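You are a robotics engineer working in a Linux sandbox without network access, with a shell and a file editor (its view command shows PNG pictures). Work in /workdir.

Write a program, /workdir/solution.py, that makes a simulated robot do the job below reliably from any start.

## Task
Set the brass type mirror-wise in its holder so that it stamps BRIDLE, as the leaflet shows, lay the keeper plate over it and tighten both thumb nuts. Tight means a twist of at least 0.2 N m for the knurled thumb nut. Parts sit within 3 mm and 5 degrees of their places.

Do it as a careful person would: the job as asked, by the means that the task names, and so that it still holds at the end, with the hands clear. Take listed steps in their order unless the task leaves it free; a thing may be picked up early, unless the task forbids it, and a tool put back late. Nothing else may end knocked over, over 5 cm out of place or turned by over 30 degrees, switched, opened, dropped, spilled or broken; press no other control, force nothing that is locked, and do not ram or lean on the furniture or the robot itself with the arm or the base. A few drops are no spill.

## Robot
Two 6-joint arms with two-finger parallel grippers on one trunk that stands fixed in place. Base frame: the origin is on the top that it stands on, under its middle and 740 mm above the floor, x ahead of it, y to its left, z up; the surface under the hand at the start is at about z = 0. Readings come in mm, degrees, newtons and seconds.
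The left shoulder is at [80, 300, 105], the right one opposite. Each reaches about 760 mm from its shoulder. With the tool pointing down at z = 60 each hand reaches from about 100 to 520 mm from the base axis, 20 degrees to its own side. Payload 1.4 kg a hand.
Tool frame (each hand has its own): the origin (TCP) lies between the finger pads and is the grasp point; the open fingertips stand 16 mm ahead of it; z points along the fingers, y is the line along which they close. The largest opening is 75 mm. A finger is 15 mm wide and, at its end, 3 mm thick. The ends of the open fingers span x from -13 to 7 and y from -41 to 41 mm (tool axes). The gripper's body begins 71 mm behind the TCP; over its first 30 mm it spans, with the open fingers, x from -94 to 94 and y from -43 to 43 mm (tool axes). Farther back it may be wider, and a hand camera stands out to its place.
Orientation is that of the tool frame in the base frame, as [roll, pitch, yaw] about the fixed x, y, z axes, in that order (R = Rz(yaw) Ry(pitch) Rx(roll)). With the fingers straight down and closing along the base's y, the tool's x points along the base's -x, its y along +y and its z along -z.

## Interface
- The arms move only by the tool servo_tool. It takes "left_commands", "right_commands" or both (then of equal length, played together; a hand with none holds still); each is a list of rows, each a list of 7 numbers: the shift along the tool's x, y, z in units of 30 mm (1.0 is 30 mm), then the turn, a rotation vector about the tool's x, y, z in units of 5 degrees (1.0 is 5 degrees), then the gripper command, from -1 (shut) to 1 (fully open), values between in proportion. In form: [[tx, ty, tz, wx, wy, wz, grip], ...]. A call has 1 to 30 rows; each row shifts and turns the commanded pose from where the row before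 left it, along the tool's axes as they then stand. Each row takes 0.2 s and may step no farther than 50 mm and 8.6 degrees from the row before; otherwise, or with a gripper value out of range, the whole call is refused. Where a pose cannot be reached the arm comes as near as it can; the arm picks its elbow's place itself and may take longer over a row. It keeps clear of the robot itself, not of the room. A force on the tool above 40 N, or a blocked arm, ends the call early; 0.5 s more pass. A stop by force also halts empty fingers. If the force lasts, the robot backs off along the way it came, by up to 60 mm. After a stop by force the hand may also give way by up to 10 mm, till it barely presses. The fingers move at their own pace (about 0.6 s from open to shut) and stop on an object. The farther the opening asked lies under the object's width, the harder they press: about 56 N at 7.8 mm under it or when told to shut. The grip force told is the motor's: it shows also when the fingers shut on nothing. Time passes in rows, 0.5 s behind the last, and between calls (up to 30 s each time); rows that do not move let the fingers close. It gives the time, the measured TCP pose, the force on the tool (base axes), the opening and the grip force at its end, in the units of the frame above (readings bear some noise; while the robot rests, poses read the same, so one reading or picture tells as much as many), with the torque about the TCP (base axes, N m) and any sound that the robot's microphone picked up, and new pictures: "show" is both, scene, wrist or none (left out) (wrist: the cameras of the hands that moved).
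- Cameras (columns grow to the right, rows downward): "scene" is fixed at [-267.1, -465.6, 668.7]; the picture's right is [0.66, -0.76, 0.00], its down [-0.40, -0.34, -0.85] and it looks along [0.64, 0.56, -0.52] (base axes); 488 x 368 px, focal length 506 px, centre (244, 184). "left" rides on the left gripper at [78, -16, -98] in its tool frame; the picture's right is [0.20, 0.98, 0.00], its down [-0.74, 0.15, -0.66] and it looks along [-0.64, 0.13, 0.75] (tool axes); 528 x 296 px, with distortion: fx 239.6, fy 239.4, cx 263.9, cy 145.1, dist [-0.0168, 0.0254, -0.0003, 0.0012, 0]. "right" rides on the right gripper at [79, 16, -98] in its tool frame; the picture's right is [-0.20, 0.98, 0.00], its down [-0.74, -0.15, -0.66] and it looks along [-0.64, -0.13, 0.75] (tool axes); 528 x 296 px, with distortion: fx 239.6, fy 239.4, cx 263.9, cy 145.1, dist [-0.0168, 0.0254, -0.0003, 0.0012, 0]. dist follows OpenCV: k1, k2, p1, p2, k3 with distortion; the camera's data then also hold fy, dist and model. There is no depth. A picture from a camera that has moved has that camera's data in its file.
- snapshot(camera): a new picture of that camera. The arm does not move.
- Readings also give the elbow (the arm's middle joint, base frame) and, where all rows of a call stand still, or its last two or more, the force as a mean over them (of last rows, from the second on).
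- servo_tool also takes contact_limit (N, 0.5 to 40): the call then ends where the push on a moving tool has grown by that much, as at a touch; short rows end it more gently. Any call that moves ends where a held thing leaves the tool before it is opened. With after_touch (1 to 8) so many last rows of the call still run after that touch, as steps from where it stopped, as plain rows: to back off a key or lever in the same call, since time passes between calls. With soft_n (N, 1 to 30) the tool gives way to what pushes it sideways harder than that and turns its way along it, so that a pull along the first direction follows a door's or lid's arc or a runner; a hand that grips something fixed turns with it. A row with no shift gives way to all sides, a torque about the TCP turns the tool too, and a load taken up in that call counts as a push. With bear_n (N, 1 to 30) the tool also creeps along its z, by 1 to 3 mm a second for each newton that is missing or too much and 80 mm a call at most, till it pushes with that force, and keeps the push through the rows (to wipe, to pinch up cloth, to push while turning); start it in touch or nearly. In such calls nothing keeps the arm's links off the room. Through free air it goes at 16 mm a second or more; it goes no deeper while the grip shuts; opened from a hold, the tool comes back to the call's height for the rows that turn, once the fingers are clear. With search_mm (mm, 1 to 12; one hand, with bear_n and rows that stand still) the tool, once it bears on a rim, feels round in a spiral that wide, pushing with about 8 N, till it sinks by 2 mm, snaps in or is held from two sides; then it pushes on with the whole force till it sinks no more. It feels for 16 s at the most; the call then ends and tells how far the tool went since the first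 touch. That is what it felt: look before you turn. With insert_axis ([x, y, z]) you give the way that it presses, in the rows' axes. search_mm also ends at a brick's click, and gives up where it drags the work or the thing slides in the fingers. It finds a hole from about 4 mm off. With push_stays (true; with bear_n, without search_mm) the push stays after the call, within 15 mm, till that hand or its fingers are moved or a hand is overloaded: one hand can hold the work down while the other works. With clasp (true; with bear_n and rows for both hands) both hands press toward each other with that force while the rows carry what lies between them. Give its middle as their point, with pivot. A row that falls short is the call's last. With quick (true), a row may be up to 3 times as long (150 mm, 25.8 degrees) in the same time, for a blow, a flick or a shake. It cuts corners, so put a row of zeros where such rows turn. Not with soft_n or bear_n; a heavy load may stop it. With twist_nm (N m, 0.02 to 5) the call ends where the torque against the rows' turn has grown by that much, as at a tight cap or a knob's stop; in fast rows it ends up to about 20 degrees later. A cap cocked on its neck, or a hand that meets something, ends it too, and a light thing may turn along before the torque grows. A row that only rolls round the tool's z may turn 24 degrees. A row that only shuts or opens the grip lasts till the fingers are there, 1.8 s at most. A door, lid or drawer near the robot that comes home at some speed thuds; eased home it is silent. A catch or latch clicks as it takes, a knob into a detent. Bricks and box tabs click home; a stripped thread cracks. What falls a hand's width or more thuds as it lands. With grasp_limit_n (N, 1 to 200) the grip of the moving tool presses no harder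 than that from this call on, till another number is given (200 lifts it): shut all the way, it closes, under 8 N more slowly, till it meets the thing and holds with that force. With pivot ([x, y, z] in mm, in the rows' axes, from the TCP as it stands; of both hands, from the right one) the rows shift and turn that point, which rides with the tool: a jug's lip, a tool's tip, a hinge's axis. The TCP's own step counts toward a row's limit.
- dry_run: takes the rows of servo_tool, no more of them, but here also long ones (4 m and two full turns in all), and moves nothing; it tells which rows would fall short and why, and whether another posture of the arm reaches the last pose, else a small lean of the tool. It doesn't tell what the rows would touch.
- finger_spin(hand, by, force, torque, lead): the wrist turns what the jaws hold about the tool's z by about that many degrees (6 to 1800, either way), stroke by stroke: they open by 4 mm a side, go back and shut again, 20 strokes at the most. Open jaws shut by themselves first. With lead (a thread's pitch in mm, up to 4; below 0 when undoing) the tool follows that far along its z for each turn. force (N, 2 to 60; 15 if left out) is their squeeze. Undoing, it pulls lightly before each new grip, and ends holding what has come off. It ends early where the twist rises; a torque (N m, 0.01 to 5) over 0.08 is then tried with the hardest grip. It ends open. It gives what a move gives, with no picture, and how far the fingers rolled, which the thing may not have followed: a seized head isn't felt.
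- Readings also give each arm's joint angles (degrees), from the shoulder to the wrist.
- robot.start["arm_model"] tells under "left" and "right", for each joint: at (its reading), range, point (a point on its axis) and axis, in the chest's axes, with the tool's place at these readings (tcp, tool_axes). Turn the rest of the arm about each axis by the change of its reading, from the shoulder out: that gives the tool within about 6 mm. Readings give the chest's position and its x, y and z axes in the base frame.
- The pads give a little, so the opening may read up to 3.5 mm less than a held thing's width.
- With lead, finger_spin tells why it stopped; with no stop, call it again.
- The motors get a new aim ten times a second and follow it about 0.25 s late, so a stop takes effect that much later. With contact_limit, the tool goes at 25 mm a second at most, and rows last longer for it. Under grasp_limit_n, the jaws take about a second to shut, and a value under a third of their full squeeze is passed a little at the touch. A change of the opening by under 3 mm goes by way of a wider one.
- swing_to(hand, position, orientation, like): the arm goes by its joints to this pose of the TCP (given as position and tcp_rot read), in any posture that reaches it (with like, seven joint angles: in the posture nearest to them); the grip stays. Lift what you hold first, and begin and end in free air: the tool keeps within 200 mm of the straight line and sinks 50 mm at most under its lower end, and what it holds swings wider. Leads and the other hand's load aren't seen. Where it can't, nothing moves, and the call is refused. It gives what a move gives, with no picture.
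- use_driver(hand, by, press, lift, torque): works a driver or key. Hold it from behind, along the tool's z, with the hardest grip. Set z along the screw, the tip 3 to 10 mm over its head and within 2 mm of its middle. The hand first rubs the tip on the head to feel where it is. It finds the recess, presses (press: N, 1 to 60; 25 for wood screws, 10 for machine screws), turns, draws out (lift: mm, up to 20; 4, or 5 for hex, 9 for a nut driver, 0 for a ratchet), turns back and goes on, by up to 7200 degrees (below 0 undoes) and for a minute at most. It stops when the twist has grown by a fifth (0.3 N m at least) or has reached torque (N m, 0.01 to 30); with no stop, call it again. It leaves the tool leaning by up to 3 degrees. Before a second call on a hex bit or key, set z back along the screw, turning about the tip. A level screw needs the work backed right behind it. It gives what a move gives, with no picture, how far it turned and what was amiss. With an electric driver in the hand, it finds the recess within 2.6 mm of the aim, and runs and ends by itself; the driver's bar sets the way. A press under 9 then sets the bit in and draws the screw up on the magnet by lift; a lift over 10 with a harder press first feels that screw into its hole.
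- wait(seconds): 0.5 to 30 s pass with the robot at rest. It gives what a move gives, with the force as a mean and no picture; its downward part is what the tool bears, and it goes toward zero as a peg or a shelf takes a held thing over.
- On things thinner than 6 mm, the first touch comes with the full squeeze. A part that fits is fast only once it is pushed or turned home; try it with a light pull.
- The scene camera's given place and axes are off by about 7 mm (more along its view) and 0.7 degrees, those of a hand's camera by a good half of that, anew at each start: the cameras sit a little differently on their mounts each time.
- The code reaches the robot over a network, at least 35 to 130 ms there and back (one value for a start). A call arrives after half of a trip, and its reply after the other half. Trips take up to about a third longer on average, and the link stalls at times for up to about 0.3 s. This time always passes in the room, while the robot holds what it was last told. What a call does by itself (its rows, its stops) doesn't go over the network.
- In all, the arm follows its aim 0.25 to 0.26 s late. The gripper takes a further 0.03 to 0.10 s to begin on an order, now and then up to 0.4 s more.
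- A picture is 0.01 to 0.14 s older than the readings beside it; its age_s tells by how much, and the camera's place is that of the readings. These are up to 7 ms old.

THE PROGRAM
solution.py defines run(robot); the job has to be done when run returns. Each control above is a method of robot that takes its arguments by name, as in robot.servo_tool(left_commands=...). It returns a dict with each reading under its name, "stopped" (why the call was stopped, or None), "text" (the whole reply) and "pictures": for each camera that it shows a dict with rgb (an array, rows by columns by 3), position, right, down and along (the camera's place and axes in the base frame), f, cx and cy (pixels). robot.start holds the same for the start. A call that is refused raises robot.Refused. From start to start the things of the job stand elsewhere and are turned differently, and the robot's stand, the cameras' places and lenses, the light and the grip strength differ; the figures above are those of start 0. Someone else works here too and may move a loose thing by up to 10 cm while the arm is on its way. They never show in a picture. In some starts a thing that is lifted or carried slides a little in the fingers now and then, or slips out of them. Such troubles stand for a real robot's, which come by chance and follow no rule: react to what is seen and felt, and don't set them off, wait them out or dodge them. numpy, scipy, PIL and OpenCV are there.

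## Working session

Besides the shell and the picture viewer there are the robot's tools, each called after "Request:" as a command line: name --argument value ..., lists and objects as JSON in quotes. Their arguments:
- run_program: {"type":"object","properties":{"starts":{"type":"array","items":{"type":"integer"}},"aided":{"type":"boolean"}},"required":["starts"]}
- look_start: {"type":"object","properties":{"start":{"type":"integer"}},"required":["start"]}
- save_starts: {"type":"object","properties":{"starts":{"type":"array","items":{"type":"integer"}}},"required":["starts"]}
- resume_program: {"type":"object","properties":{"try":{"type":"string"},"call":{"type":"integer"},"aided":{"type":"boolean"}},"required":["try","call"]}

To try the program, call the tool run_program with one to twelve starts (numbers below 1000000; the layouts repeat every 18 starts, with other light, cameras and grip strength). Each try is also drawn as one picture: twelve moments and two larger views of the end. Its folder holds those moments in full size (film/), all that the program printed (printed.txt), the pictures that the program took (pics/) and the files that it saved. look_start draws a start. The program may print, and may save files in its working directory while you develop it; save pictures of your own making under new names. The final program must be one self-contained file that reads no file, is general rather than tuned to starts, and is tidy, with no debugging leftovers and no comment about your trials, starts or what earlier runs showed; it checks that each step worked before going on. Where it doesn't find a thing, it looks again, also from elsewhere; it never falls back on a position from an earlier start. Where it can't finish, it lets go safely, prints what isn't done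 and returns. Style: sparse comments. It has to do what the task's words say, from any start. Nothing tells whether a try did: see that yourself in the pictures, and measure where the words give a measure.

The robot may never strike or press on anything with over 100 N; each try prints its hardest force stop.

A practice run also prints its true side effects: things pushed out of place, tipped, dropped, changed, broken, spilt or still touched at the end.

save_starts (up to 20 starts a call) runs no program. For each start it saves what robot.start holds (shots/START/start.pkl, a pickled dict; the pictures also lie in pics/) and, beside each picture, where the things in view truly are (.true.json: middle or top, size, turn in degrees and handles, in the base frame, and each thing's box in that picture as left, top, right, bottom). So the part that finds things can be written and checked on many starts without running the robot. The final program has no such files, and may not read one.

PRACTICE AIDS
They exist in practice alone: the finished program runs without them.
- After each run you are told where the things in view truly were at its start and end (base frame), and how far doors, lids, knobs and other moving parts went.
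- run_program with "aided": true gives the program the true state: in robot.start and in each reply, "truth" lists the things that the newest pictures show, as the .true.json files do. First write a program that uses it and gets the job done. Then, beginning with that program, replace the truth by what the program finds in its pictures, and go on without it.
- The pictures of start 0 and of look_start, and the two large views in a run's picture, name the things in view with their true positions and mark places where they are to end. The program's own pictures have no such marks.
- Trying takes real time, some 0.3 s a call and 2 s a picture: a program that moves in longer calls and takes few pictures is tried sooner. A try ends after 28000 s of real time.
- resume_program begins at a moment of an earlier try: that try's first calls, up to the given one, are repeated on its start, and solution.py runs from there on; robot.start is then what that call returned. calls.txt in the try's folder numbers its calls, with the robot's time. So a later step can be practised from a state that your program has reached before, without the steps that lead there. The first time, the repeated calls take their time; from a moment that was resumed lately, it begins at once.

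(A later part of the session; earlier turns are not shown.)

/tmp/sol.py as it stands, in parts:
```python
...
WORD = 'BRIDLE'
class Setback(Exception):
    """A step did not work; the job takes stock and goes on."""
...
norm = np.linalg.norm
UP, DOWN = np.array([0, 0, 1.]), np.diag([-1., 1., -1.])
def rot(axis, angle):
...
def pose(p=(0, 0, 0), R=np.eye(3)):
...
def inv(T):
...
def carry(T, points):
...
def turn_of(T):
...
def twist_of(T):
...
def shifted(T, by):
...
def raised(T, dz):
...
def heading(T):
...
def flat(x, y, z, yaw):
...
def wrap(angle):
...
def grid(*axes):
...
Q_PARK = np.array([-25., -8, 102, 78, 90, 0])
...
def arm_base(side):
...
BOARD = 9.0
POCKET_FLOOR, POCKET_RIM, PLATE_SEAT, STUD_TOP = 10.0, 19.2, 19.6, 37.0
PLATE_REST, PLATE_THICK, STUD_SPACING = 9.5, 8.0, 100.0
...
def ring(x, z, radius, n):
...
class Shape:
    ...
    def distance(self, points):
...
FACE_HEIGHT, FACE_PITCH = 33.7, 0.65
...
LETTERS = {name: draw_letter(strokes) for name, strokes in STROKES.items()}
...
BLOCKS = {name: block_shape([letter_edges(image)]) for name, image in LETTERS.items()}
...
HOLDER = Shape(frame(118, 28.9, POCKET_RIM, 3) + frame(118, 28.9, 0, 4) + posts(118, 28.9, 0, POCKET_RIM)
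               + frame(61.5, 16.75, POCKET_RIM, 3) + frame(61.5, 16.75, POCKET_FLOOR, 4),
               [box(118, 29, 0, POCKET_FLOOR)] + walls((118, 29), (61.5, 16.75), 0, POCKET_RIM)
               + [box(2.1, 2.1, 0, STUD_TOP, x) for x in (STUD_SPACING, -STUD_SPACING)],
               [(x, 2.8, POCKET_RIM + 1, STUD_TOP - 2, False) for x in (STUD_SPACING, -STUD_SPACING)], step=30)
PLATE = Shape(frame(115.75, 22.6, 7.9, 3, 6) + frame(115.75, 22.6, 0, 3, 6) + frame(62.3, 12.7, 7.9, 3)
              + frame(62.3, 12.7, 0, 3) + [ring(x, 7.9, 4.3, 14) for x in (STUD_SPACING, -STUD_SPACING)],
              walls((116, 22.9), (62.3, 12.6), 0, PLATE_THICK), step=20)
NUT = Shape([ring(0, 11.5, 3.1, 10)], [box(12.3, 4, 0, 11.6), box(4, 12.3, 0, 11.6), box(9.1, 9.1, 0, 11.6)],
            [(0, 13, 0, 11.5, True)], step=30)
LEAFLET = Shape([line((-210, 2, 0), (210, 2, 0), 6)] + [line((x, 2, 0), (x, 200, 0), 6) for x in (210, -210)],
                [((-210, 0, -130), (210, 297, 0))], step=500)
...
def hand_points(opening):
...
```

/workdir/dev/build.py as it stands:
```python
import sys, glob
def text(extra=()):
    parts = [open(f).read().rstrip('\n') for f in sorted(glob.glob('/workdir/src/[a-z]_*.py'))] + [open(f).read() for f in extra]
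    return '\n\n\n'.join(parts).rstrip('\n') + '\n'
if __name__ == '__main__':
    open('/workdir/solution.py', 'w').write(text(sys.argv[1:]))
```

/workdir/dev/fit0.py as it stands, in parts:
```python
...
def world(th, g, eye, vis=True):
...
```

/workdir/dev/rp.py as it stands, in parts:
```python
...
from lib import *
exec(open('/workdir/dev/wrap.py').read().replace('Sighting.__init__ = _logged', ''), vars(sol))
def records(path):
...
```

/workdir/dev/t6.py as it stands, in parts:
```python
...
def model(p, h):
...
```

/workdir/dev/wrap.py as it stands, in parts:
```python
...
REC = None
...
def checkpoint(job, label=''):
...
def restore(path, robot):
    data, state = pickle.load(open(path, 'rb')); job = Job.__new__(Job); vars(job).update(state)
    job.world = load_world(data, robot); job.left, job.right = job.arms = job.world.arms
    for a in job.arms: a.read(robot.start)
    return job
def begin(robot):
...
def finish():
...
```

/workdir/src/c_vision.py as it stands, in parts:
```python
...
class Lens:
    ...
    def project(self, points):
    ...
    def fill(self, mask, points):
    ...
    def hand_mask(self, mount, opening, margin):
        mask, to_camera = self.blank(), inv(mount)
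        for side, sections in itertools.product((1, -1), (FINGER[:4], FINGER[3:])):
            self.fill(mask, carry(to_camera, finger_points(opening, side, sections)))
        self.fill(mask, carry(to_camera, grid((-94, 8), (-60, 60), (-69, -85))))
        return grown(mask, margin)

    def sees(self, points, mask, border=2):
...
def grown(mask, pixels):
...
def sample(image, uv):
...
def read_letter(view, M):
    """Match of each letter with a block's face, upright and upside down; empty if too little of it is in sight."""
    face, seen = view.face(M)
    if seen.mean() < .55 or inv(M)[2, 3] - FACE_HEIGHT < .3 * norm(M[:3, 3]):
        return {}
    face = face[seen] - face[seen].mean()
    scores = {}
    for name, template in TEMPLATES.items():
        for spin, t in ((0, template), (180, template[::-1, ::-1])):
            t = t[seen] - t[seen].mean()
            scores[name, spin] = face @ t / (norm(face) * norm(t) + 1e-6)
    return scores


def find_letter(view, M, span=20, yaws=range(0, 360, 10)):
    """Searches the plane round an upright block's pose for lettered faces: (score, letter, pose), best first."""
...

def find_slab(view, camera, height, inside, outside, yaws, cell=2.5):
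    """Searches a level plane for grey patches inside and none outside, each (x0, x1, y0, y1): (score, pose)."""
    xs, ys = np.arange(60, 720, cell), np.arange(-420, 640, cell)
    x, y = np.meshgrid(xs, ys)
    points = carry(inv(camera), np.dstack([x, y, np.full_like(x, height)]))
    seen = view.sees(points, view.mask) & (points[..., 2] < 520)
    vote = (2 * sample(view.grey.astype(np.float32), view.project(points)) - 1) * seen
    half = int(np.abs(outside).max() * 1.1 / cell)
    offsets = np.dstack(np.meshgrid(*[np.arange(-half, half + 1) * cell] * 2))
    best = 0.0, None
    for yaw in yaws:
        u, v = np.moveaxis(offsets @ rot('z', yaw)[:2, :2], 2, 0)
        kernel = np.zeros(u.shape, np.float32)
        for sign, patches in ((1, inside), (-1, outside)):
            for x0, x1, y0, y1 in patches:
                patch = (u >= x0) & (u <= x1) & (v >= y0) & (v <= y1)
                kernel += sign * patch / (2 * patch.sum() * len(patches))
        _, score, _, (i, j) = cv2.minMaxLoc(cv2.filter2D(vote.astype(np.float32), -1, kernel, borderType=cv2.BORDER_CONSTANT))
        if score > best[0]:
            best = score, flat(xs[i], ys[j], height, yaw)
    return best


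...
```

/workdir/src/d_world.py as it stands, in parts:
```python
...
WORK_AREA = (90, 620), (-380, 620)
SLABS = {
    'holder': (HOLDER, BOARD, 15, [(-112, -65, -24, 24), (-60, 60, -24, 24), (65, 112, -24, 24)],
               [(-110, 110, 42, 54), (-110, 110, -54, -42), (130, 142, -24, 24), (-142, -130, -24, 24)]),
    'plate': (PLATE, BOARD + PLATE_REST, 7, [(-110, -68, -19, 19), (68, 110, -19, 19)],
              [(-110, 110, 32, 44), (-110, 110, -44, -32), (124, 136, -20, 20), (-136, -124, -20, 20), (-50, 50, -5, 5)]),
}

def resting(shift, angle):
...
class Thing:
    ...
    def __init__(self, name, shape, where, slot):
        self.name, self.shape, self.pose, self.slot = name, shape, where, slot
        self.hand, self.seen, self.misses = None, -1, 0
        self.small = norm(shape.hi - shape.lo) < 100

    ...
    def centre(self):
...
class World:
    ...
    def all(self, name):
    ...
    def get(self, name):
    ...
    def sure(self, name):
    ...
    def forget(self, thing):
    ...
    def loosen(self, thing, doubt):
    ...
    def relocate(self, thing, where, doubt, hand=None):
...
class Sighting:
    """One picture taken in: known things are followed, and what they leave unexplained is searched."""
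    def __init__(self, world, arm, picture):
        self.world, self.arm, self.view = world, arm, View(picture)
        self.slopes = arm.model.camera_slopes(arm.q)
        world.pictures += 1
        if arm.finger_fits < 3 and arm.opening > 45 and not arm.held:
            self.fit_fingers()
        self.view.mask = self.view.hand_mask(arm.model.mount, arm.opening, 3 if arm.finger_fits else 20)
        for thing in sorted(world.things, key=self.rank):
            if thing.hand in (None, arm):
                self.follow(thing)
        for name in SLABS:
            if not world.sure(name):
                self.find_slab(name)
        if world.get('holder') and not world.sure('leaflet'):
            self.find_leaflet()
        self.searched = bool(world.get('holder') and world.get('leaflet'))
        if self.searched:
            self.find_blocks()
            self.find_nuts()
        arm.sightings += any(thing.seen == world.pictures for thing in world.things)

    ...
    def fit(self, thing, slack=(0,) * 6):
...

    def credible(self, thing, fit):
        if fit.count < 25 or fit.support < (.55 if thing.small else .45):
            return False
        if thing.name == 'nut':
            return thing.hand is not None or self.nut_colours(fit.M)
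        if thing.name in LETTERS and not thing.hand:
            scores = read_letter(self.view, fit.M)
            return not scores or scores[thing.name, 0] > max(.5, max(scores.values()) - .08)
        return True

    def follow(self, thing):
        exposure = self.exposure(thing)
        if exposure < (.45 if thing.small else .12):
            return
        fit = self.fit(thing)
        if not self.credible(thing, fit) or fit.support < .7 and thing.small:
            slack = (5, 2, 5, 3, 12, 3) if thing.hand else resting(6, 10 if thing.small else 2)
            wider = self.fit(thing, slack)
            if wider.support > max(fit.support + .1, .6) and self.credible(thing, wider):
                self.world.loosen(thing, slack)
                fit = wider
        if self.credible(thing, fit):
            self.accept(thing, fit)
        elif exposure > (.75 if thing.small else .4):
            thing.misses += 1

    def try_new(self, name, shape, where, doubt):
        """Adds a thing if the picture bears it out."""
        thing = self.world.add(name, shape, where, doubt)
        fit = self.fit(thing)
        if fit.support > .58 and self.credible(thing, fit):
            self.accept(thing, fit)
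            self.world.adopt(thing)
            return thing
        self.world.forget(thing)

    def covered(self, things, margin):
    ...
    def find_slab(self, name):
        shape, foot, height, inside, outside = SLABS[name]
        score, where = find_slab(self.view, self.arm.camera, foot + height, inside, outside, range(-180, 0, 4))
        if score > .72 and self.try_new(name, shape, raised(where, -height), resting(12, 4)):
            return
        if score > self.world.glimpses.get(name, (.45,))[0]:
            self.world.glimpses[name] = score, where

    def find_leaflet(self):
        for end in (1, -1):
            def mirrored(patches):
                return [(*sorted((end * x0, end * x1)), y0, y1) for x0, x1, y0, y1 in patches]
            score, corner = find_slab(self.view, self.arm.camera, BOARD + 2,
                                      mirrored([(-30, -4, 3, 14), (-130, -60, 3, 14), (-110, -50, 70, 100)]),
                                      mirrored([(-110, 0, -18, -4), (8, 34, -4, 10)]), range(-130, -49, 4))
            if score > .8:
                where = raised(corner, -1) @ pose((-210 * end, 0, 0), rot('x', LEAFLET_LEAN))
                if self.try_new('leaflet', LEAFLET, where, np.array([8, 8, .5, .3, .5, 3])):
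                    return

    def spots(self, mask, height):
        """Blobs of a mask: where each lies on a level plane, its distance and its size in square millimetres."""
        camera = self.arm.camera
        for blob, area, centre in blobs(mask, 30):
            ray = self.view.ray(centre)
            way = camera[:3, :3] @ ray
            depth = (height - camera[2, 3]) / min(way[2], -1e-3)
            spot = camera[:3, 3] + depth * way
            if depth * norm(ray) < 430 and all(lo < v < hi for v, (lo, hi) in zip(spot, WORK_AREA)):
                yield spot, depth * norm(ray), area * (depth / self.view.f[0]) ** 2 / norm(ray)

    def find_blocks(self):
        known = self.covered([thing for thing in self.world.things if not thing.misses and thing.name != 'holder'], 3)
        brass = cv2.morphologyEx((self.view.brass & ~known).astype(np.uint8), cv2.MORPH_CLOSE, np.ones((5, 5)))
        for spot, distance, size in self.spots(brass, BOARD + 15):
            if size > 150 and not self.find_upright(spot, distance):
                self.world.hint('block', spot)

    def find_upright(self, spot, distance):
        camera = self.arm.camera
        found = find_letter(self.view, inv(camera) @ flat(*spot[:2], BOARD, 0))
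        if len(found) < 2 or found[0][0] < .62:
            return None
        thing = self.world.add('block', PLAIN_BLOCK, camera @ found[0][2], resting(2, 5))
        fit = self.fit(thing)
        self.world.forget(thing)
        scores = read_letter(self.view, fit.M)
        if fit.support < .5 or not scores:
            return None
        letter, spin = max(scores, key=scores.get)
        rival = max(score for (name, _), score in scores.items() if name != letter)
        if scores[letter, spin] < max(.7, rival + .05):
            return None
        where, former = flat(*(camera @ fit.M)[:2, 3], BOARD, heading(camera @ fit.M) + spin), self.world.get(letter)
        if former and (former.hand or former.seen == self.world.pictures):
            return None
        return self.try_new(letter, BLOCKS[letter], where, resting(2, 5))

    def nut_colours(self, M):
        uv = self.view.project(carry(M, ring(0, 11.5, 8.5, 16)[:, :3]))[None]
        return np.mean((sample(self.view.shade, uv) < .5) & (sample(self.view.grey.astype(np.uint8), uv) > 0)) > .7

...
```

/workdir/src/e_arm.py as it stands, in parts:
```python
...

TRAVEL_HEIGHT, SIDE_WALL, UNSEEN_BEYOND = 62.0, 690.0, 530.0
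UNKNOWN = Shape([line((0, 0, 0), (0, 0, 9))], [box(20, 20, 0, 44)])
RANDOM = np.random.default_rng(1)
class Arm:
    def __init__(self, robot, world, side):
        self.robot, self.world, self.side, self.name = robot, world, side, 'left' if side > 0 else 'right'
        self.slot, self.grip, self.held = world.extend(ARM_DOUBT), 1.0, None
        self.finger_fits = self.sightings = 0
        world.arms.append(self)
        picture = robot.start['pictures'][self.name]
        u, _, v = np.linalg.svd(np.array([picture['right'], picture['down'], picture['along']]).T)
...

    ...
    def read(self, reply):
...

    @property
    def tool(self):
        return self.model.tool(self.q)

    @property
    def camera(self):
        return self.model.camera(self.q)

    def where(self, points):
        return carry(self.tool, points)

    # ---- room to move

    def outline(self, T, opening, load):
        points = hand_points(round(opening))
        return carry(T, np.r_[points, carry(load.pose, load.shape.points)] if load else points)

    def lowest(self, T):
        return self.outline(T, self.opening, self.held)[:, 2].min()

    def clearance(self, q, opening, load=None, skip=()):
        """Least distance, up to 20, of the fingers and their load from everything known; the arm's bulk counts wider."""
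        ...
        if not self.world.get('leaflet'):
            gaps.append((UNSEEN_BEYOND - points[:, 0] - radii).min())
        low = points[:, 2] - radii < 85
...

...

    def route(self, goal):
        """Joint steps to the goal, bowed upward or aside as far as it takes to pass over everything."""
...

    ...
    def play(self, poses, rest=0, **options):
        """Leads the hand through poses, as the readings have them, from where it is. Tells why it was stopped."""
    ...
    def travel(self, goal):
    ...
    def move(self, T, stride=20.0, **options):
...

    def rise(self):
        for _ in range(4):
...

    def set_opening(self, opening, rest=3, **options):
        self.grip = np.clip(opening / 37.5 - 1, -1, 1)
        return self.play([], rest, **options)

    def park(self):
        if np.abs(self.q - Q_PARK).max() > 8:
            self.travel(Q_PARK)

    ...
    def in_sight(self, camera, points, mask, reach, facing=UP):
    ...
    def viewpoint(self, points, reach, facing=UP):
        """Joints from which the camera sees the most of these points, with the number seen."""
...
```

```bash
cd /workdir; python3 - <<'EOF'
s=open('src/c_vision.py').read()
s=s.replace('''        self.fill(mask, carry(to_camera, grid((-94, 8), (-60, 60), (-69, -85))))
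''','''        self.fill(mask, carry(to_camera, grid((-94, 8), (-45, 45), (-69, -85))))
        self.fill(mask, carry(to_camera, grid((-94, -50), (-55, 55), (-62, -85))))
''')
s=s.replace("inv(M)[2, 3] - FACE_HEIGHT < .3 * norm(M[:3, 3])","inv(M)[2, 3] - FACE_HEIGHT < .5 * norm(M[:3, 3])")
s=s.replace("def find_slab(view, camera, height","def find_slab(view, camera, mask, height").replace("seen = view.sees(points, view.mask) & (points[..., 2] < 520)","seen = view.sees(points, mask) & (points[..., 2] < 520)")
open('src/c_vision.py','w').write(s)

s=open('src/d_world.py').read()
a=s.index("    def find_blocks(self)")
s=s[:a]+'''    def find_blocks(self):
        known = self.covered([thing for thing in self.world.things if not thing.misses and thing.name != 'holder'], 3)
        brass = cv2.morphologyEx((self.view.brass & ~known).astype(np.uint8), cv2.MORPH_CLOSE, np.ones((5, 5)))
        for _, spot, size in self.spots(brass, BOARD + 15):
            if size > 150 and not self.find_upright(spot):
                self.world.hint('block', spot)

    def find_upright(self, spot):
        camera = self.arm.camera
        for score, letter, M in find_letter(self.view, inv(camera) @ flat(*spot[:2], BOARD, 0))[:2]:
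            former = self.world.get(letter)
            if score > .65 and not (former and (former.hand or former.seen == self.world.pictures)):
                if self.try_new(letter, BLOCKS[letter], camera @ M, resting(2, 5)):
                    return True
        return False

    def nut_colours(self, M):
        uv = self.view.project(carry(M, ring(0, 11.5, 8.5, 16)[:, :3]))[None]
        return np.mean((sample(self.view.shade, uv) < .5) & (sample(self.view.grey.astype(np.uint8), uv) > 0)) > .7

    def find_nuts(self):
        known = self.covered([thing for thing in self.world.things if not thing.misses], 4)
        dark = (self.view.grey & (self.view.shade < .45) & ~known).astype(np.uint8)
        for blob, spot, size in self.spots(cv2.morphologyEx(dark, cv2.MORPH_OPEN, np.ones((3, 3))), BOARD + 7):
            if 120 < size < 1000 and len(self.world.sure('nut')) < 2:
                around = grown(blob.astype(np.uint8), 8) > grown(blob.astype(np.uint8), 4)
                found = self.try_new('nut', NUT, flat(*spot[:2], BOARD, 0), resting(4, .1))
                if not found and self.view.wood[around].mean() > .5:
                    self.world.hint('nut', spot)
'''
s=s.replace("yield spot, depth * norm(ray), area","yield blob, spot, area").replace("where each lies on a level plane, its distance and its size","each with its spot on a level plane and its size")
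s=s.replace('''    def credible(self, thing, fit):
        if fit.count < 25 or fit.support < (.55 if thing.small else .45):
            return False
        if thing.name == 'nut':
            return thing.hand is not None or self.nut_colours(fit.M)
        if thing.name in LETTERS and not thing.hand:
            scores = read_letter(self.view, fit.M)
            return not scores or scores[thing.name, 0] > max(.5, max(scores.values()) - .08)
        return True
''','''    def credible(self, thing, fit, new=False):
        if fit.count < 25 or fit.support < (.62 if new else .55 if thing.small else .45):
            return False
        if thing.name == 'nut' and not thing.hand:
            return self.nut_colours(fit.M)
        if thing.name in LETTERS and not thing.hand:
            scores = read_letter(self.view, fit.M)
            if not scores:
                return not new
            rival = max(score for (letter, _), score in scores.items() if letter != thing.name)
            return scores[thing.name, 0] > (max(.78, rival + .08) if new else max(.5, rival - .05))
        return True
''')
s=s.replace("if fit.support > .58 and self.credible(thing, fit):","if self.credible(thing, fit, True):")
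s=s.replace('''        score, where = find_slab(self.view, self.arm.camera, foot + height, inside, outside, range(-180, 0, 4))
''','''        known = self.covered([thing for thing in self.world.things if not thing.misses], 2)
        score, where = find_slab(self.view, self.arm.camera, known, foot + height, inside, outside, range(-180, 0, 4))
''')
s=s.replace("find_slab(self.view, self.arm.camera, BOARD + 2,","find_slab(self.view, self.arm.camera, self.view.mask, BOARD + 2,")
s=s.replace('''SLABS = {
    'holder': (HOLDER, BOARD, 15, [(-112, -65, -24, 24), (-60, 60, -24, 24), (65, 112, -24, 24)],
               [(-110, 110, 42, 54), (-110, 110, -54, -42), (130, 142, -24, 24), (-142, -130, -24, 24)]),
    'plate': (PLATE, BOARD + PLATE_REST, 7, [(-110, -68, -19, 19), (68, 110, -19, 19)],
              [(-110, 110, 32, 44), (-110, 110, -44, -32), (124, 136, -20, 20), (-136, -124, -20, 20), (-50, 50, -5, 5)]),
}''','''SLABS = {
    'plate': (PLATE, BOARD + PLATE_REST, 7, [(-110, -68, -19, 19), (68, 110, -19, 19)],
              [(-110, 110, 32, 44), (-110, 110, -44, -32), (124, 136, -20, 20), (-136, -124, -20, 20), (-50, 50, -5, 5)]),
    'holder': (HOLDER, BOARD, 15, [(-112, -65, -24, 24), (-60, 60, -24, 24), (65, 112, -24, 24)],
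               [(-110, 110, 42, 54), (-110, 110, -54, -42), (130, 142, -24, 24), (-142, -130, -24, 24)]),
}''')
s=s.replace('''        if self.searched:
            self.find_blocks()''','''        if self.searched:
            world.hints = [hint for hint in world.hints if not arm.in_sight(arm.camera, hint[1][None], self.view.mask, 360)]
            self.find_blocks()''')
s=s.replace('''        elif exposure > (.75 if thing.small else .4):
            thing.misses += 1
''','''        elif exposure > (.75 if thing.small else .4) and (not thing.small or norm(fit.prior[:3, 3]) < 300):
            thing.misses += 1
            if thing.misses > 1 and thing.small and not thing.hand:
                self.world.forget(thing)
''')
open('src/d_world.py','w').write(s)

s=open('src/e_arm.py').read()
s=s.replace("TRAVEL_HEIGHT, SIDE_WALL, UNSEEN_BEYOND = 62.0, 690.0, 530.0","TRAVEL_HEIGHT, SIDE_WALL, UNSEEN_BEYOND = 62.0, 690.0, 460.0")
s=s.replace("gaps.append((UNSEEN_BEYOND - points[:, 0] - radii).min())","gaps.append((UNSEEN_BEYOND + .45 * points[:, 2] - points[:, 0] - radii).min())")
s=s.replace('''    def where(self, points):
        return carry(self.tool, points)

''','')
s=s.replace("load=None, skip=()):","load=None, skip=()):").replace("return carry(T, np.r_[points, carry(load.pose, load.shape.points)] if load else points)","return carry(T, points if load is None else np.r_[points, load])")
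s=s.replace('''    def lowest(self, T):
        return self.outline(T, self.opening, self.held)[:, 2].min()
''','''    @property
    def load(self):
        return carry(self.held.pose, self.held.shape.points) if self.held else None

    def lowest(self, T):
        return self.outline(T, self.opening, self.load)[:, 2].min()
''')
s=s.replace("self.opening, self.held)","self.opening, self.load)")
s=s.replace('''    def route(self''','''    def above(self, T, load):
        return raised(T, max(0, TRAVEL_HEIGHT + 2 - self.outline(T, 20, load)[:, 2].min()))

    def can_work(self, T, opening, load, skip, room=2.5, margin=5.0):
        """Whether the hand can come straight down to T."""
        top = self.above(T, load)
        for height in (0, top[2, 3] - T[2, 3], 18):
            q = self.model.joints(raised(T, height), margin)
            if q is None or self.clearance(q, opening, load, skip) < room:
                return False
        return True

    def route(self''')
s=s.replace('''    def rise(self):''','''    def error(self, T):
        """What the true tool lacks to T, in the base's axes."""
        return np.r_[T[:3, 3] - self.tool[:3, 3], turn_of(T @ inv(self.tool))]

    def settle(self, T, shift, angle, tries=5):
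        """The joints stick, so the hand is nudged until it is near enough."""
        for _ in range(tries):
            error = self.error(T)
            if norm(error[:2]) < shift and abs(error[2]) < 1.5 * shift and norm(error[3:]) < angle:
                return True
            self.move(T)
        return False

    def lower(self, T, limit=22):
        """Comes down to T, and tells whether nothing was in the way."""
        for _ in range(3):
            before = self.tool[2, 3]
            if not self.move(T, 5, contact_limit=limit):
                return True
            if self.held and self.dropped():
                break
            if before - self.tool[2, 3] < 2:
                break
        return self.error(T)[2] > -3

    def dropped(self):
        return self.opening < 8

    def rise(self):''')
open('src/e_arm.py','w').write(s)
EOF
cat > src/f_job.py <<'EOF'
# ---------------------------------------------------------------- finding things

class Scout:
    def __init__(self, robot):
        self.world = World()
        self.arms = [Arm(robot, self.world, side) for side in (1, -1)]
        self.cells = grid(np.arange(120, 590, 25), np.arange(-340, 600, 25), (BOARD + 15,))
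        self.unseen, self.bare = np.ones(len(self.cells), bool), np.zeros(len(self.cells), bool)
        for arm in self.arms:
            Sighting(self.world, arm, robot.start['pictures'][arm.name])

    def use(self, arm):
        for other in self.arms:
            if other is not arm:
                other.park()
        return arm

    def look(self, arm):
        sighting = arm.look()
        view = sighting.view
        if sighting.searched:
            seen = arm.in_sight(arm.camera, self.cells, grown(view.mask, 12), 350)
            patch = self.cells[:, None] + np.r_[ring(0, -15, 28, 8)[:, :3], [(0, 0, -15)]]
            wood = sample(view.wood.astype(np.uint8), view.project(carry(inv(arm.camera), patch)))
            self.unseen &= ~seen
            self.bare |= seen & wood.all(1)
        return sighting

    def look_at(self, points, reach, facing=UP, arms=None):
        """Takes a picture of as many of the points as one arm can see."""
        options = [(*arm.viewpoint(points, reach, facing), arm) for arm in arms or self.arms]
        seen, q, arm = max(options, key=lambda option: option[0] * (1 if option[2].parked() else 1.3))
        if not seen:
            return None
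        self.use(arm).travel(q)
        return self.look(arm)

    def find_slab(self, name, guess):
        for attempt in range(10):
            if self.world.sure(name):
                return self.world.get(name)
            wander = flat(*RANDOM.normal(0, 15 * attempt, 2), 0, 0)
            _, where = self.world.glimpses.pop(name, (0, wander @ guess))
            self.look_at(carry(where, grid(np.linspace(-140, 140, 9), (-50, 0, 50), (0,))), 380)
        raise Setback(f'the {name} was not found')

    def find_leaflet(self):
        for attempt in range(8):
            if self.world.sure('leaflet'):
                return
            end = self.world.get('holder').pose @ flat(210 if attempt % 2 else -210, 0, 0, 0)
            self.look_at(carry(end, grid(np.linspace(-120, 120, 7), (100, 140, 200), (0,))), 430)
        raise Setback('the leaflet was not found')

    def search(self, what, found):
        """Looks at the hints and at what is unseen of the table, and then over all of it again."""
        visited = []
        for _ in range(30):
            if found():
                return
            self.unseen &= LEAFLET.distance(carry(inv(self.world.get('leaflet').pose), self.cells)) > 15
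            hints = [spot for _, spot in self.world.hints if sum(norm(spot - other) < 30 for other in visited) < 2]
            if hints and self.unseen.mean() < .2:
                visited.append(hints[0])
                self.look_at(hints[0] + grid((-18, 18), (-18, 18), (-12, 18)), 260)
            elif self.unseen.sum() < 5 or not self.look_at(self.cells[self.unseen], 340):
                self.unseen[:], visited = True, []
        raise Setback(f'{what} was not found')

    def survey(self):
        for arm in self.arms:
            arm.set_opening(0)
        self.find_slab('holder', flat(420, 110, BOARD, -90))
        self.find_leaflet()
        self.search('the board', lambda: self.unseen.mean() < .2)


# ---------------------------------------------------------------- handling things

LEANS = (0, 10, -10, 20, -20, 30, -30, 40, -40)
SLOTS = dict(zip(WORD, (51.3, 31.1, 10.9, -9.3, -29.5, -50.6)))


class Grasp:
    """The tool's pose on a part: fingers round its upright axis, leaning about the line along which they close."""

    def __init__(self, yaw, lean, width, depth, cost=0):
        R = rot('z', yaw) @ rot('y', lean) @ DOWN
        T = pose(-R @ (0, 0, 10), R)
        self.pose = raised(T, depth - carry(T, hand_points(20))[:, 2].min())
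        self.width, self.cost = width, abs(lean) + cost


def grasps_of(thing):
    if thing.name == 'plate':
        grasps = [Grasp(yaw, lean, 46, 0.0) for yaw in (0, 180) for lean in LEANS[:5]]
    elif thing.name == 'nut':
        grasps = [Grasp(yaw, lean, 26, 2.5) for yaw in range(0, 360, 30) for lean in LEANS]
    else:
        grasps = [Grasp(yaw, lean, 22, 14.5) for yaw in (0, 180) for lean in LEANS]
        grasps += [Grasp(yaw, lean, 20, 12.5, 5) for yaw in (90, 270) for lean in LEANS]
    return sorted(grasps, key=lambda grasp: grasp.cost)


class Handler(Scout):
    def can_take(self, arm, thing, where, grasp, **limits):
        return arm.can_work(where @ grasp.pose, grasp.width + 18, None, [thing], **limits)

    def can_set(self, arm, thing, where, grip, width, final, **limits):
        """Whether the hand, holding the thing by grip, can set it down there and let go."""
        T, load = where @ grip, carry(inv(grip), thing.shape.points)
        if not final:
            return arm.can_work(T, width + 14, load, [thing], room=limits.pop('room', 8), **limits)
        top = arm.above(T, load)
        joints = [arm.model.joints(each, limits.get('margin', 5)) for each in (T, top)]
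        return all(q is not None for q in joints) and all(
            arm.clearance(joints[0], opening, None, [thing] + [self.world.get('holder')] * (thing.name == 'plate'))
            > limits.get('room', 1) for opening in (width, width + 8))

    def final_grasps(self, thing, places):
        return [(arm, grasp) for grasp in grasps_of(thing) for arm in self.arms
                if any(self.can_set(arm, thing, place, grasp.pose, grasp.width, True) for place in places)]

    def waypoints(self, thing, source, finals, places):
        """Spots on the bare board from which the thing can be taken to its place, the handiest first."""
        spots = self.cells[self.bare]
        for other in self.world.things:
            if other is not thing:
                spots = spots[other.shape.distance(carry(inv(other.where()), spots)) > 45]
        for _, hint in self.world.hints:
            spots = spots[norm(spots - hint, axis=1) > 60]
        reaches = np.array([norm(spots - arm_base(arm.side), axis=1) for arm in {source, finals[0][0]}])
        effort = np.abs(reaches - 330).max(0) + .25 * norm(spots - thing.centre(), axis=1)
        for spot in spots[np.argsort(effort)][:12]:
            for yaw in range(0, 360, 30) if thing.name != 'nut' else (0,):
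                where = flat(*spot[:2], BOARD, yaw)
                cost = next((grasp.cost for arm, grasp in finals[:24]
                             if self.can_take(arm, thing, where, grasp, room=6, margin=12)), None)
                if cost is not None:
                    yield cost, where

    def best_waypoint(self, thing, arm, grip, width, finals, places):
        options = []
        for cost, where in self.waypoints(thing, arm, finals, places):
            for yaw in range(0, 360, 30) if thing.name == 'nut' else (0,):
                if self.can_set(arm, thing, where @ flat(0, 0, 0, yaw), grip, width, False, margin=8):
                    options.append((cost, where @ flat(0, 0, 0, yaw)))
                    break
            if options and (options[-1][0] <= finals[0][1].cost or len(options) > 8):
                break
        return min(options, key=lambda option: option[0])[1] if options else None

    def choose_grasp(self, thing, places):
        finals = self.final_grasps(thing, places)
        if not finals:
            raise Setback(f'no hand can reach the place of {thing.title}')
        for arm, grasp in finals:
            if self.can_take(arm, thing, thing.pose, grasp):
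                return arm, grasp
        options = [(arm, grasp) for grasp in grasps_of(thing) for arm in self.arms]
        for room in (5, 2.5, 1):
            for arm, grasp in options:
                if self.can_take(arm, thing, thing.pose, grasp, room=room):
                    if self.best_waypoint(thing, arm, grasp.pose, grasp.width, finals, places) is not None:
                        return arm, grasp
        raise Setback(f'no hand can take {thing.title}')

    def hover(self, arm, T):
        q = arm.model.joints(arm.above(T, arm.load), 1)
        if q is None:
            raise Setback(f'the {arm.name} arm cannot reach')
        self.use(arm).travel(q)
        self.look(arm)

    def pick(self, arm, thing, grasp):
        """Takes a thing up; tells whether it was still as the grasp was planned."""
        self.use(arm).rise()
        arm.set_opening(grasp.width + 18, 0)
        self.hover(arm, thing.pose @ grasp.pose)
        if thing.seen != self.world.pictures or not self.can_take(arm, thing, thing.pose, grasp, room=.5, margin=2):
            thing.misses += thing.seen != self.world.pictures
            return False
        T = thing.pose @ grasp.pose
        arm.settle(arm.above(T, None), 2.5, 2)
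        if not arm.lower(raised(T, 5)):
            raise Setback(f'something was in the way of {thing.title}')
        arm.settle(T, 1.2, 1.5)
        in_hand = inv(arm.tool) @ thing.pose
        arm.set_opening(0, 4)
        if abs(arm.opening - grasp.width + 1.5) > 3.5:
            self.world.loosen(thing, resting(8, 15))
            arm.set_opening(grasp.width + 18)
            raise Setback(f'{thing.title} was not caught')
        self.world.relocate(thing, self.squared(in_hand, grasp), (1.5, .4, 1.5, .8, 2, .8), arm)
        arm.held, arm.width = thing, grasp.width
        arm.rise()
        return True

    @staticmethod
    def squared(in_hand, grasp):
        """The jaws centre a thing and turn it square to them."""
        planned = inv(grasp.pose)
        slip = turn_of(in_hand @ grasp.pose)[1]
        return pose((in_hand[0, 3], planned[1, 3], in_hand[2, 3]), rot('y', slip) @ planned[:3, :3])

    def release(self, arm, where, doubt, gap=14):
        thing, arm.held = arm.held, None
        self.world.relocate(thing, where, doubt)
        arm.set_opening(arm.width + gap)
        arm.rise()

    def set_aside(self, arm, where):
        thing = arm.held
        self.hover(arm, where @ inv(thing.pose))
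        if not self.can_set(arm, thing, where, inv(thing.pose), arm.width, False, room=3, margin=1):
            return
        T = where @ inv(thing.pose)
        arm.lower(raised(T, 6))
        arm.settle(raised(T, 4), 3, 1.2)
        arm.lower(raised(arm.tool, -arm.lowest(arm.tool) + BOARD - 2), 14)
        now = thing.where()
        self.release(arm, flat(*now[:2, 3], BOARD, heading(now)), resting(2, 3))

    def fetch(self, locate, places):
        """Gets a thing into a hand that can set it at one of the places, by way of the board if need be."""
        for _ in range(8):
            thing = locate()
            if not thing.hand and not self.pick(*self.choose_grasp(thing, places())[:1], thing, self.choose_grasp(thing, places())[1]):
                continue
            arm = thing.hand
            for place in places():
                if self.can_set(arm, thing, place, inv(thing.pose), arm.width, True, room=-.5, margin=2):
                    return arm, place
            where = self.best_waypoint(thing, arm, inv(thing.pose), arm.width, self.final_grasps(thing, places()), places())
            if where is None:
                raise Setback(f'there is no room to set {thing.title} down')
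            self.set_aside(arm, where)
        raise Setback(f'{thing.title} could not be brought to its place')
EOF
python3 - <<'EOF'
s=open('/workdir/src/f_job.py').read()
s=s.replace("""            if not thing.hand and not self.pick(*self.choose_grasp(thing, places())[:1], thing, self.choose_grasp(thing, places())[1]):
""","""            if not thing.hand and not self.pick(thing, *self.choose_grasp(thing, places())):
""").replace("def pick(self, arm, thing, grasp):","def pick(self, thing, arm, grasp):")
open('/workdir/src/f_job.py','w').write(s)
s=open('/workdir/src/e_arm.py').read()
s=s.replace('''    def park(self):
        if np.abs(self.q - Q_PARK).max() > 8:
''','''    def parked(self):
        return np.abs(self.q - Q_PARK).max() < 8

    def park(self):
        if not self.parked():
''')
s=s.replace('''        self.grip = np.clip(opening / 37.5 - 1, -1, 1)
        return self.play([], rest, **options)
''','''        """Without rest, the fingers get there during the next move."""
        self.grip, self.opening = np.clip(opening / 37.5 - 1, -1, 1), opening
        return self.play([], rest, **options)
''')
s=s.replace("self.finger_fits = self.sightings = 0","self.finger_fits = self.sightings = self.width = 0")
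open('/workdir/src/e_arm.py','w').write(s)
s=open('/workdir/src/d_world.py').read()
s=s.replace('''        self.small = norm''','''        self.title = f'the {name} block' if name in LETTERS else f'the {name}'
        self.small = norm''')
s=s.replace("arm.opening > 45 and not arm.held","arm.opening > 35 and not arm.held")
open('/workdir/src/d_world.py','w').write(s)
s=open('/workdir/dev/wrap.py').read()
s=s.replace("job.left, job.right = job.arms = job.world.arms","job.arms = job.world.arms")
s+='''
VERBOSE = True
_move = Arm.move
def _lmove(self, T, stride=20.0, **o):
    e0 = self.error(T); r = _move(self, T, stride, **o)
    if VERBOSE: print(f'    [{REC.n}] move', e0, '->', self.error(T), 'F', self.force, o or '')
    return r
Arm.move = _lmove
def traced(cls, name, show=lambda *a, **k: ''):
    f = getattr(cls, name)
    def g(self, *a, **k):
        print(f'[{REC.n}] {name}', show(*a, **k)); t = time.time() - REC.inside; r = f(self, *a, **k); t = time.time() - REC.inside - t
        if t > 3: print(f'   ({name} computed {t:.0f}s)')
        return r
    setattr(cls, name, g)
traced(Handler, 'pick', lambda t, a, g: f'{t.name} {a.name} at {t.pose[:2,3]} grasp {turn_of(g.pose @ pose(R=DOWN)).round()} cost {g.cost}')
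traced(Handler, 'set_aside', lambda a, w: f'{w[:2,3]} {heading(w):.0f}')
traced(Handler, 'choose_grasp')
'''
open('/workdir/dev/wrap.py','w').write(s)
EOF
cat > src/g_steps.py <<'EOF'
# ---------------------------------------------------------------- the job

class Job(Handler):
    def on_holder(self, x, z, yaw=0):
        return self.world.get('holder').pose @ flat(x, 0, z, yaw)

    def block(self, letter):
        self.search(f'the {letter} block', lambda: self.world.sure(letter))
        return self.world.get(letter)

    def block_places(self, letter):
        return [self.on_holder(SLOTS[letter], POCKET_FLOOR, yaw) for yaw in ((0, 180) if letter == 'I' else (0,))]


def run(robot):
    Job(robot).survey()
EOF
cat > dev/x1.py <<'EOF'
def run(robot):
    robot = begin(robot)
    try:
        job = Job(robot); job.survey(); checkpoint(job)
        arm, place = job.fetch(lambda: job.block('B'), lambda: job.block_places('B'))
        job.hover(arm, place @ inv(arm.held.pose)); checkpoint(job)
        print('opening', arm.opening, twist_of(arm.held.pose), arm.q)
        aim = lambda dx, z: job.on_holder(SLOTS['B'] - dx, z) @ inv(arm.held.pose)
        arm.lower(aim(5, POCKET_RIM + 5)); job.look(arm)
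        arm.settle(aim(5, POCKET_RIM + 3), .4, .5, 8); job.look(arm); checkpoint(job)
        arm.settle(aim(5, POCKET_RIM + 3), .4, .5, 8)
        for z in (0, -3, -6, -9, -12, -15):
            arm.move(raised(arm.tool, -3), 5); print(twist_of(inv(job.on_holder(SLOTS['B'], POCKET_FLOOR)) @ arm.held.where()))
        job.look(arm); print(twist_of(inv(job.on_holder(SLOTS['B'], POCKET_FLOOR)) @ arm.held.where()))
    except Exception: traceback.print_exc(file=sys.stdout)
    finish()
EOF
python3 dev/build.py dev/wrap.py dev/x1.py; python3 -c "import solution"
```

```text
(no output)
```

Request:
run_program --starts '[0]' --aided true

```text
start 0: the program ran to its end; ended at 46 s after 23 calls; force stops 0; side effects: none; picture: runs/007_start0/film.png
truly, at the start (base frame, mm): brass letter b block middle [238.0, 26.0, 26.0], turned 53.0 degrees; brass letter r block middle [501.0, 318.0, 26.0], turned -38.0 degrees; brass letter i block middle [412.0, -124.0, 26.0], turned 80.0 degrees; brass letter d block middle [439.0, 458.0, 26.0], turned -64.0 degrees; brass letter l block middle [352.0, 51.0, 26.0], turned 85.0 degrees; brass letter e block middle [355.0, 187.0, 26.0], turned 27.0 degrees; slotted keeper plate middle [285.0, 185.0, 23.0], turned -90.0 degrees; knurled thumb nut middle [478.0, 207.0, 15.0], turned -5.0 degrees; knurled thumb nut middle [438.0, -254.0, 15.0], turned 26.0 degrees; brass letter t block middle [410.0, 370.0, 26.0], turned -97.0 degrees; steel type holder middle [415.0, 135.0, 28.0], turned -90.0 degrees; brass type work board middle [450.0, 135.0, 10.0], turned -90.0 degrees; brass letter h block middle [270.0, -170.0, 26.0], turned -84.0 degrees; brass letter p block middle [270.0, 440.0, 26.0], turned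 -95.0 degrees; brass type leaflet middle [629.0, 135.0, 142.0], turned -90.0 degrees
truly, at the end (base frame, mm): brass letter b block middle [238.0, 26.0, 26.0], turned 53.0 degrees; brass letter r block middle [501.0, 318.0, 26.0], turned -38.0 degrees; brass letter d block middle [439.0, 458.0, 26.0], turned -64.0 degrees; brass letter l block middle [352.0, 51.0, 26.0], turned 85.0 degrees; brass letter e block middle [355.0, 187.0, 26.0], turned 27.0 degrees; slotted keeper plate middle [285.0, 185.0, 23.0], turned -90.0 degrees; knurled thumb nut middle [478.0, 207.0, 15.0], turned -5.0 degrees; knurled thumb nut middle [438.0, -254.0, 15.0], turned 26.0 degrees; brass letter t block middle [410.0, 370.0, 26.0], turned -97.0 degrees; brass letter p block middle [270.0, 440.0, 26.0], turned -95.0 degrees; steel type holder middle [415.0, 135.0, 28.0], turned -90.0 degrees; brass type work board middle [450.0, 135.0, 10.0], turned -90.0 degrees; brass type leaflet middle [629.0, 135.0, 142.0], turned -90.0 degrees
  [0] pic 1 l 0.4s 
  [0] pic 2 r 0.4s 
  [5] pic 3 l 0.4s 
  [7] pic 4 l 0.4s 
  [9] pic 5 l 0.4s 
  [11] pic 6 l 0.4s 
  [13] pic 7 l 0.4s 
  [15] pic 8 l 0.4s 
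  [17] pic 9 l 0.4s 
  [19] pic 10 l 0.4s 
  [21] pic 11 l 0.4s 
  [23] pic 12 l 0.4s 
Traceback (most recent call last):
  File "solution.py", line 1528, in run
    job = Job(robot); job.survey(); checkpoint(job)
                      ~~~~~~~~~~^^
  File "solution.py", line 1250, in survey
    self.find_slab('holder', flat(420, 110, BOARD, -90))
    ~~~~~~~~~~~~~~^^^^^^^^^^^^^^^^^^^^^^^^^^^^^^^^^^^^^^
  File "solution.py", line 1222, in find_slab
    raise Setback(f'the {name} was not found')
<run_path>.Setback: the holder was not found
calls 23 real 44s of which robot 38s
```

```bash
cd /workdir; cat runs/007_start0/printed.txt | cut -c1-220
```

```text
  [0] pic 1 l 0.4s 
  [0] pic 2 r 0.4s 
  [5] pic 3 l 0.4s 
  [7] pic 4 l 0.4s 
  [9] pic 5 l 0.4s 
  [11] pic 6 l 0.4s 
  [13] pic 7 l 0.4s 
  [15] pic 8 l 0.4s 
  [17] pic 9 l 0.4s 
  [19] pic 10 l 0.4s 
  [21] pic 11 l 0.4s 
  [23] pic 12 l 0.4s 
Traceback (most recent call last):
  File "solution.py", line 1528, in run
    job = Job(robot); job.survey(); checkpoint(job)
                      ~~~~~~~~~~^^
  File "solution.py", line 1250, in survey
    self.find_slab('holder', flat(420, 110, BOARD, -90))
    ~~~~~~~~~~~~~~^^^^^^^^^^^^^^^^^^^^^^^^^^^^^^^^^^^^^^
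  File "solution.py", line 1222, in find_slab
    raise Setback(f'the {name} was not found')
<run_path>.Setback: the holder was not found
calls 23 real 44s of which robot 38s
```

```bash
cd /workdir; wc -l src/*; grep -n "def find_slab" -A14 src/c_vision.py | head -30; cd dev; python3 rp.py 007_start0 4 0.8 3-10
```

```text
  182 src/a_geom.py
  190 src/b_shapes.py
  264 src/c_vision.py
  300 src/d_world.py
  231 src/e_arm.py
  238 src/f_job.py
   16 src/g_steps.py
 1421 total
237:def find_slab(view, camera, mask, height, inside, outside, yaws, cell=2.5):
238-    """Searches a level plane for grey patches inside and none outside, each (x0, x1, y0, y1): (score, pose)."""
239-    xs, ys = np.arange(60, 720, cell), np.arange(-420, 640, cell)
240-    x, y = np.meshgrid(xs, ys)
241-    points = carry(inv(camera), np.dstack([x, y, np.full_like(x, height)]))
242-    seen = view.sees(points, mask) & (points[..., 2] < 520)
243-    vote = (2 * sample(view.grey.astype(np.float32), view.project(points)) - 1) * seen
244-    half = int(np.abs(outside).max() * 1.1 / cell)
245-    offsets = np.dstack(np.meshgrid(*[np.arange(-half, half + 1) * cell] * 2))
246-    best = 0.0, None
247-    for yaw in yaws:
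248-        u, v = np.moveaxis(offsets @ rot('z', yaw)[:2, :2], 2, 0)
249-        kernel = np.zeros(u.shape, np.float32)
250-        for sign, patches in ((1, inside), (-1, outside)):
251-            for x0, x1, y0, y1 in patches:
3 
4 
5 
6 
7 
8 
9 
10 
```

View /tmp/m.png

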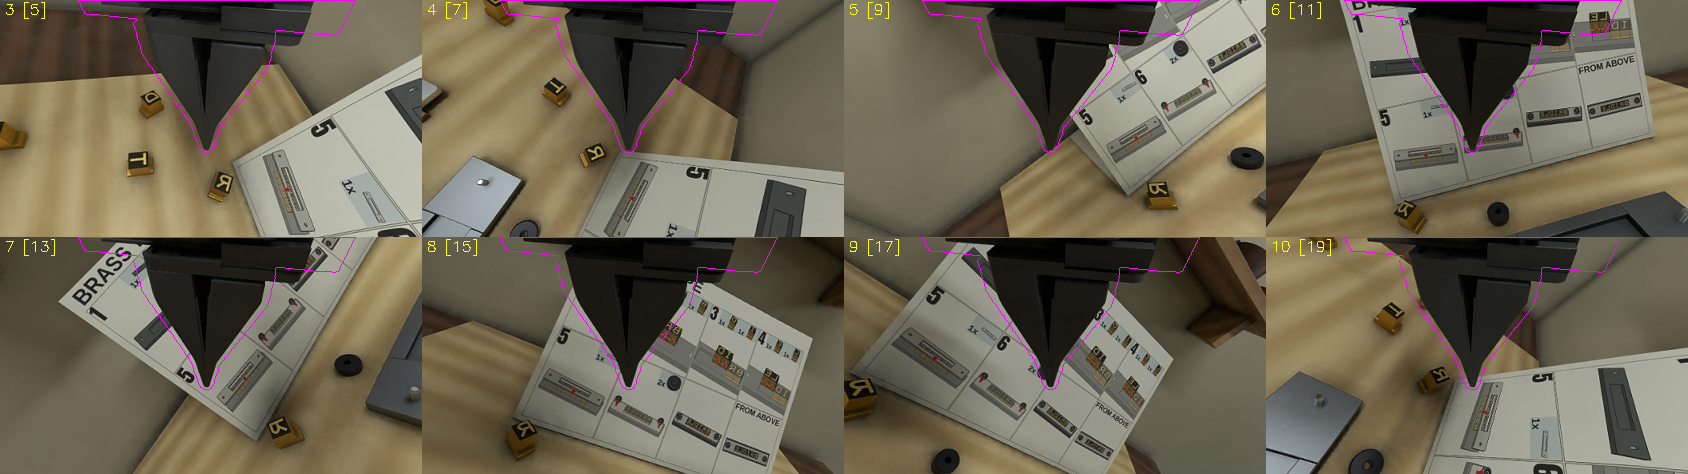

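```bash
cd /workdir; python3 - <<'EOF'
s=open('src/f_job.py').read()
s=s.replace('''            wander = flat(*RANDOM.normal(0, 15 * attempt, 2), 0, 0)
            _, where = self.world.glimpses.pop(name, (0, wander @ guess))
''','''            where = shifted(guess, RANDOM.normal(0, (8 * attempt, 15 * attempt, 0)))
            if attempt % 2:
                _, where = self.world.glimpses.pop(name, (0, where))
            self.world.glimpses.pop(name, None)
''')
open('src/f_job.py','w').write(s)
EOF
python3 dev/build.py dev/wrap.py dev/x1.py; python3 -c "import solution"
```

```text
(no output)
```

Request:
run_program --starts '[0]' --aided true

```text
start 0: the program ran to its end; ended at 83 s after 51 calls; force stops 0; side effects: ty b is still touched; picture: runs/008_start0/film.png
truly, at the start (base frame, mm): brass letter b block middle [238.0, 26.0, 26.0], turned 53.0 degrees; brass letter r block middle [501.0, 318.0, 26.0], turned -38.0 degrees; brass letter i block middle [412.0, -124.0, 26.0], turned 80.0 degrees; brass letter d block middle [439.0, 458.0, 26.0], turned -64.0 degrees; brass letter l block middle [352.0, 51.0, 26.0], turned 85.0 degrees; brass letter e block middle [355.0, 187.0, 26.0], turned 27.0 degrees; slotted keeper plate middle [285.0, 185.0, 23.0], turned -90.0 degrees; knurled thumb nut middle [478.0, 207.0, 15.0], turned -5.0 degrees; knurled thumb nut middle [438.0, -254.0, 15.0], turned 26.0 degrees; brass letter t block middle [410.0, 370.0, 26.0], turned -97.0 degrees; steel type holder middle [415.0, 135.0, 28.0], turned -90.0 degrees; brass type work board middle [450.0, 135.0, 10.0], turned -90.0 degrees; brass letter h block middle [270.0, -170.0, 26.0], turned -84.0 degrees; brass letter p block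 middle [270.0, 440.0, 26.0], turned -95.0 degrees; brass type leaflet middle [629.0, 135.0, 142.0], turned -90.0 degrees
truly, at the end (base frame, mm): brass letter b block middle [413.0, 90.0, 46.0], turned -90.0 degrees; brass letter r block middle [501.0, 318.0, 26.0], turned -38.0 degrees; brass letter i block middle [412.0, -124.0, 26.0], turned 80.0 degrees; brass letter d block middle [439.0, 458.0, 26.0], turned -64.0 degrees; brass letter l block middle [352.0, 51.0, 26.0], turned 85.0 degrees; brass letter e block middle [355.0, 187.0, 26.0], turned 27.0 degrees; slotted keeper plate middle [285.0, 185.0, 23.0], turned -90.0 degrees; knurled thumb nut middle [478.0, 207.0, 15.0], turned -5.0 degrees; knurled thumb nut middle [438.0, -254.0, 15.0], turned 26.0 degrees; steel type holder middle [415.0, 135.0, 28.0], turned -90.0 degrees; brass type work board middle [450.0, 135.0, 10.0], turned -90.0 degrees; brass type leaflet middle [629.0, 135.0, 142.0], turned -90.0 degrees; brass letter h block middle [270.0, -170.0, 26.0], turned -84.0 degrees; brass letter t block middle [410.0, 370.0, 26.0], turned -97.0 degrees; brass letter p block middle [270.0, 440.0, 26.0], turned -95.0 degrees
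* 0.5,-1.4,-0.2,0 hints [('block', [408.0, 370.0])]
    [33] move [ 0.95 -0.43  1.43 -0.18 -1.03  0.02] -> [ 0.07  1.46  0.65 -0.01 -0.13  0.21] F [ 3.  -1.7 -0.9] 
    [34] move [ 0.07  1.46  0.65 -0.01 -0.13  0.21] -> [ 0.18 -1.13  0.42 -0.01 -0.14  0.01] F [ 2.5 -0.5 -0.9] 
    [35] move [ 0.18 -1.13  0.42 -0.01 -0.14  0.01] -> [ 0.47 -0.74  0.23 -0.02 -0.02 -0.29] F [-0.4  0.1 -2.1] 
    [36] move [ 0.47 -0.74  0.23 -0.02 -0.02 -0.29] -> [ 0.26  0.07 -0.74 -0.02  0.17  0.11] F [-1.2  1.1 -2.5] 
    [37] move [ 0.26  0.07 -0.74 -0.02  0.17  0.11] -> [-0.93 -0.41 -1.02  0.08  0.27  0.01] F [-0.7 -0.3 -0.7] 
    [38] move [-0.93 -0.41 -1.02  0.08  0.27  0.01] -> [-0.33 -0.43 -0.45 -0.02  0.17  0.01] F [ 0.5 -0.5 -1.7] 
    [39] move [-0.33 -0.43 -0.45 -0.02  0.17  0.01] -> [ 0.47 -1.34  0.11 -0.11 -0.03 -0.09] F [-2.4  1.7 -1.6] 
    [40] move [ 0.47 -1.34  0.11 -0.11 -0.03 -0.09] -> [-0.96  1.87 -2.27  0.27  0.48  0.1 ] F [-0.5  1.2 -1.4] 
  [41] pic 13 l 0.3s holder 0.4,-1.6,-0.4,0 | leaflet@534,134,-89 | L 1.0,-2.4,-0.3,-0 | B* 0.5,-2.5,-0.5,0 hints [('block', [408.0, 370.0])]
== checkpoint 41 
    [42] move [-1.77  1.57 -2.29  0.26  0.55  0.15] -> [-0.76  0.73 -0.47  0.07  0.05  0.06] F [-0.1  0.  -0.2] 
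    [43] move [-0.76  0.73 -0.47  0.07  0.05  0.06] -> [-0.35  0.23  0.01 -0.02 -0.05  0.06] F [ 0.6  0.1 -1.6] 
    [44] move [-0.35  0.23  0.01 -0.02 -0.05  0.06] -> [-0.26  0.13 -0.   -0.02 -0.15  0.06] F [ 0.2 -0.1 -0.9] 
    [45] move [ 0.  0. -3.  0.  0.  0.] -> [ 1.74 -0.19  0.65 -0.2  -0.2   0.1 ] F [-2.2  2.5 -0.6] 
[-5.19 -1.67  8.56 -0.35  0.22 -0.16]
    [46] move [ 0.  0. -3.  0.  0.  0.] -> [-0.49 -0.69 -3.01  0.    0.   -0.1 ] F [-0.2  0.1  1. ] 
[-5.88 -1.18  8.57 -0.35  0.22 -0.06]
    [47] move [ 0.  0. -3.  0.  0.  0.] -> [-0.2 -0.3 -3.  -0.   0.  -0.1] F [ 0.9 -1.3  3.8] 
[-6.17 -0.98  8.57 -0.35  0.22  0.04]
    [48] move [ 0.  0. -3.  0.  0.  0.] -> [ 0.33  0.17 -2.94  0.28  0.4   0.09] F [ 0.8 -1.2  3.2] 
[-5.85 -1.1   8.51  0.05 -0.07 -0.05]
    [49] move [ 0.  0. -3.  0.  0.  0.] -> [-0.19 -0.31 -2.5  -0.    0.   -0.1 ] F [ 0.4 -0.7  4.6] 
[-6.16 -0.91  8.01  0.06 -0.07  0.05]
    [50] move [ 0.  0. -3.  0.  0.  0.] -> [ 0.21  0.19 -2.97  0.09  0.2   0.1 ] F [ 0.9 -0.5  7.3] 
[-5.92 -1.01  7.99  0.25 -0.16 -0.05]
  [51] pic 14 l 0.3s holder 0.3,-1.6,-0.4,0 | leaflet@534,134,-89 | L 1.0,-2.4,-0.3,-0 | B* 1.3,-1.9,-1.3,0 hints [('block', [408.0, 370.0])]
[-5.93 -1.3   8.68  0.23 -0.07 -0.01]
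calls 51 real 95s of which robot 88s
```

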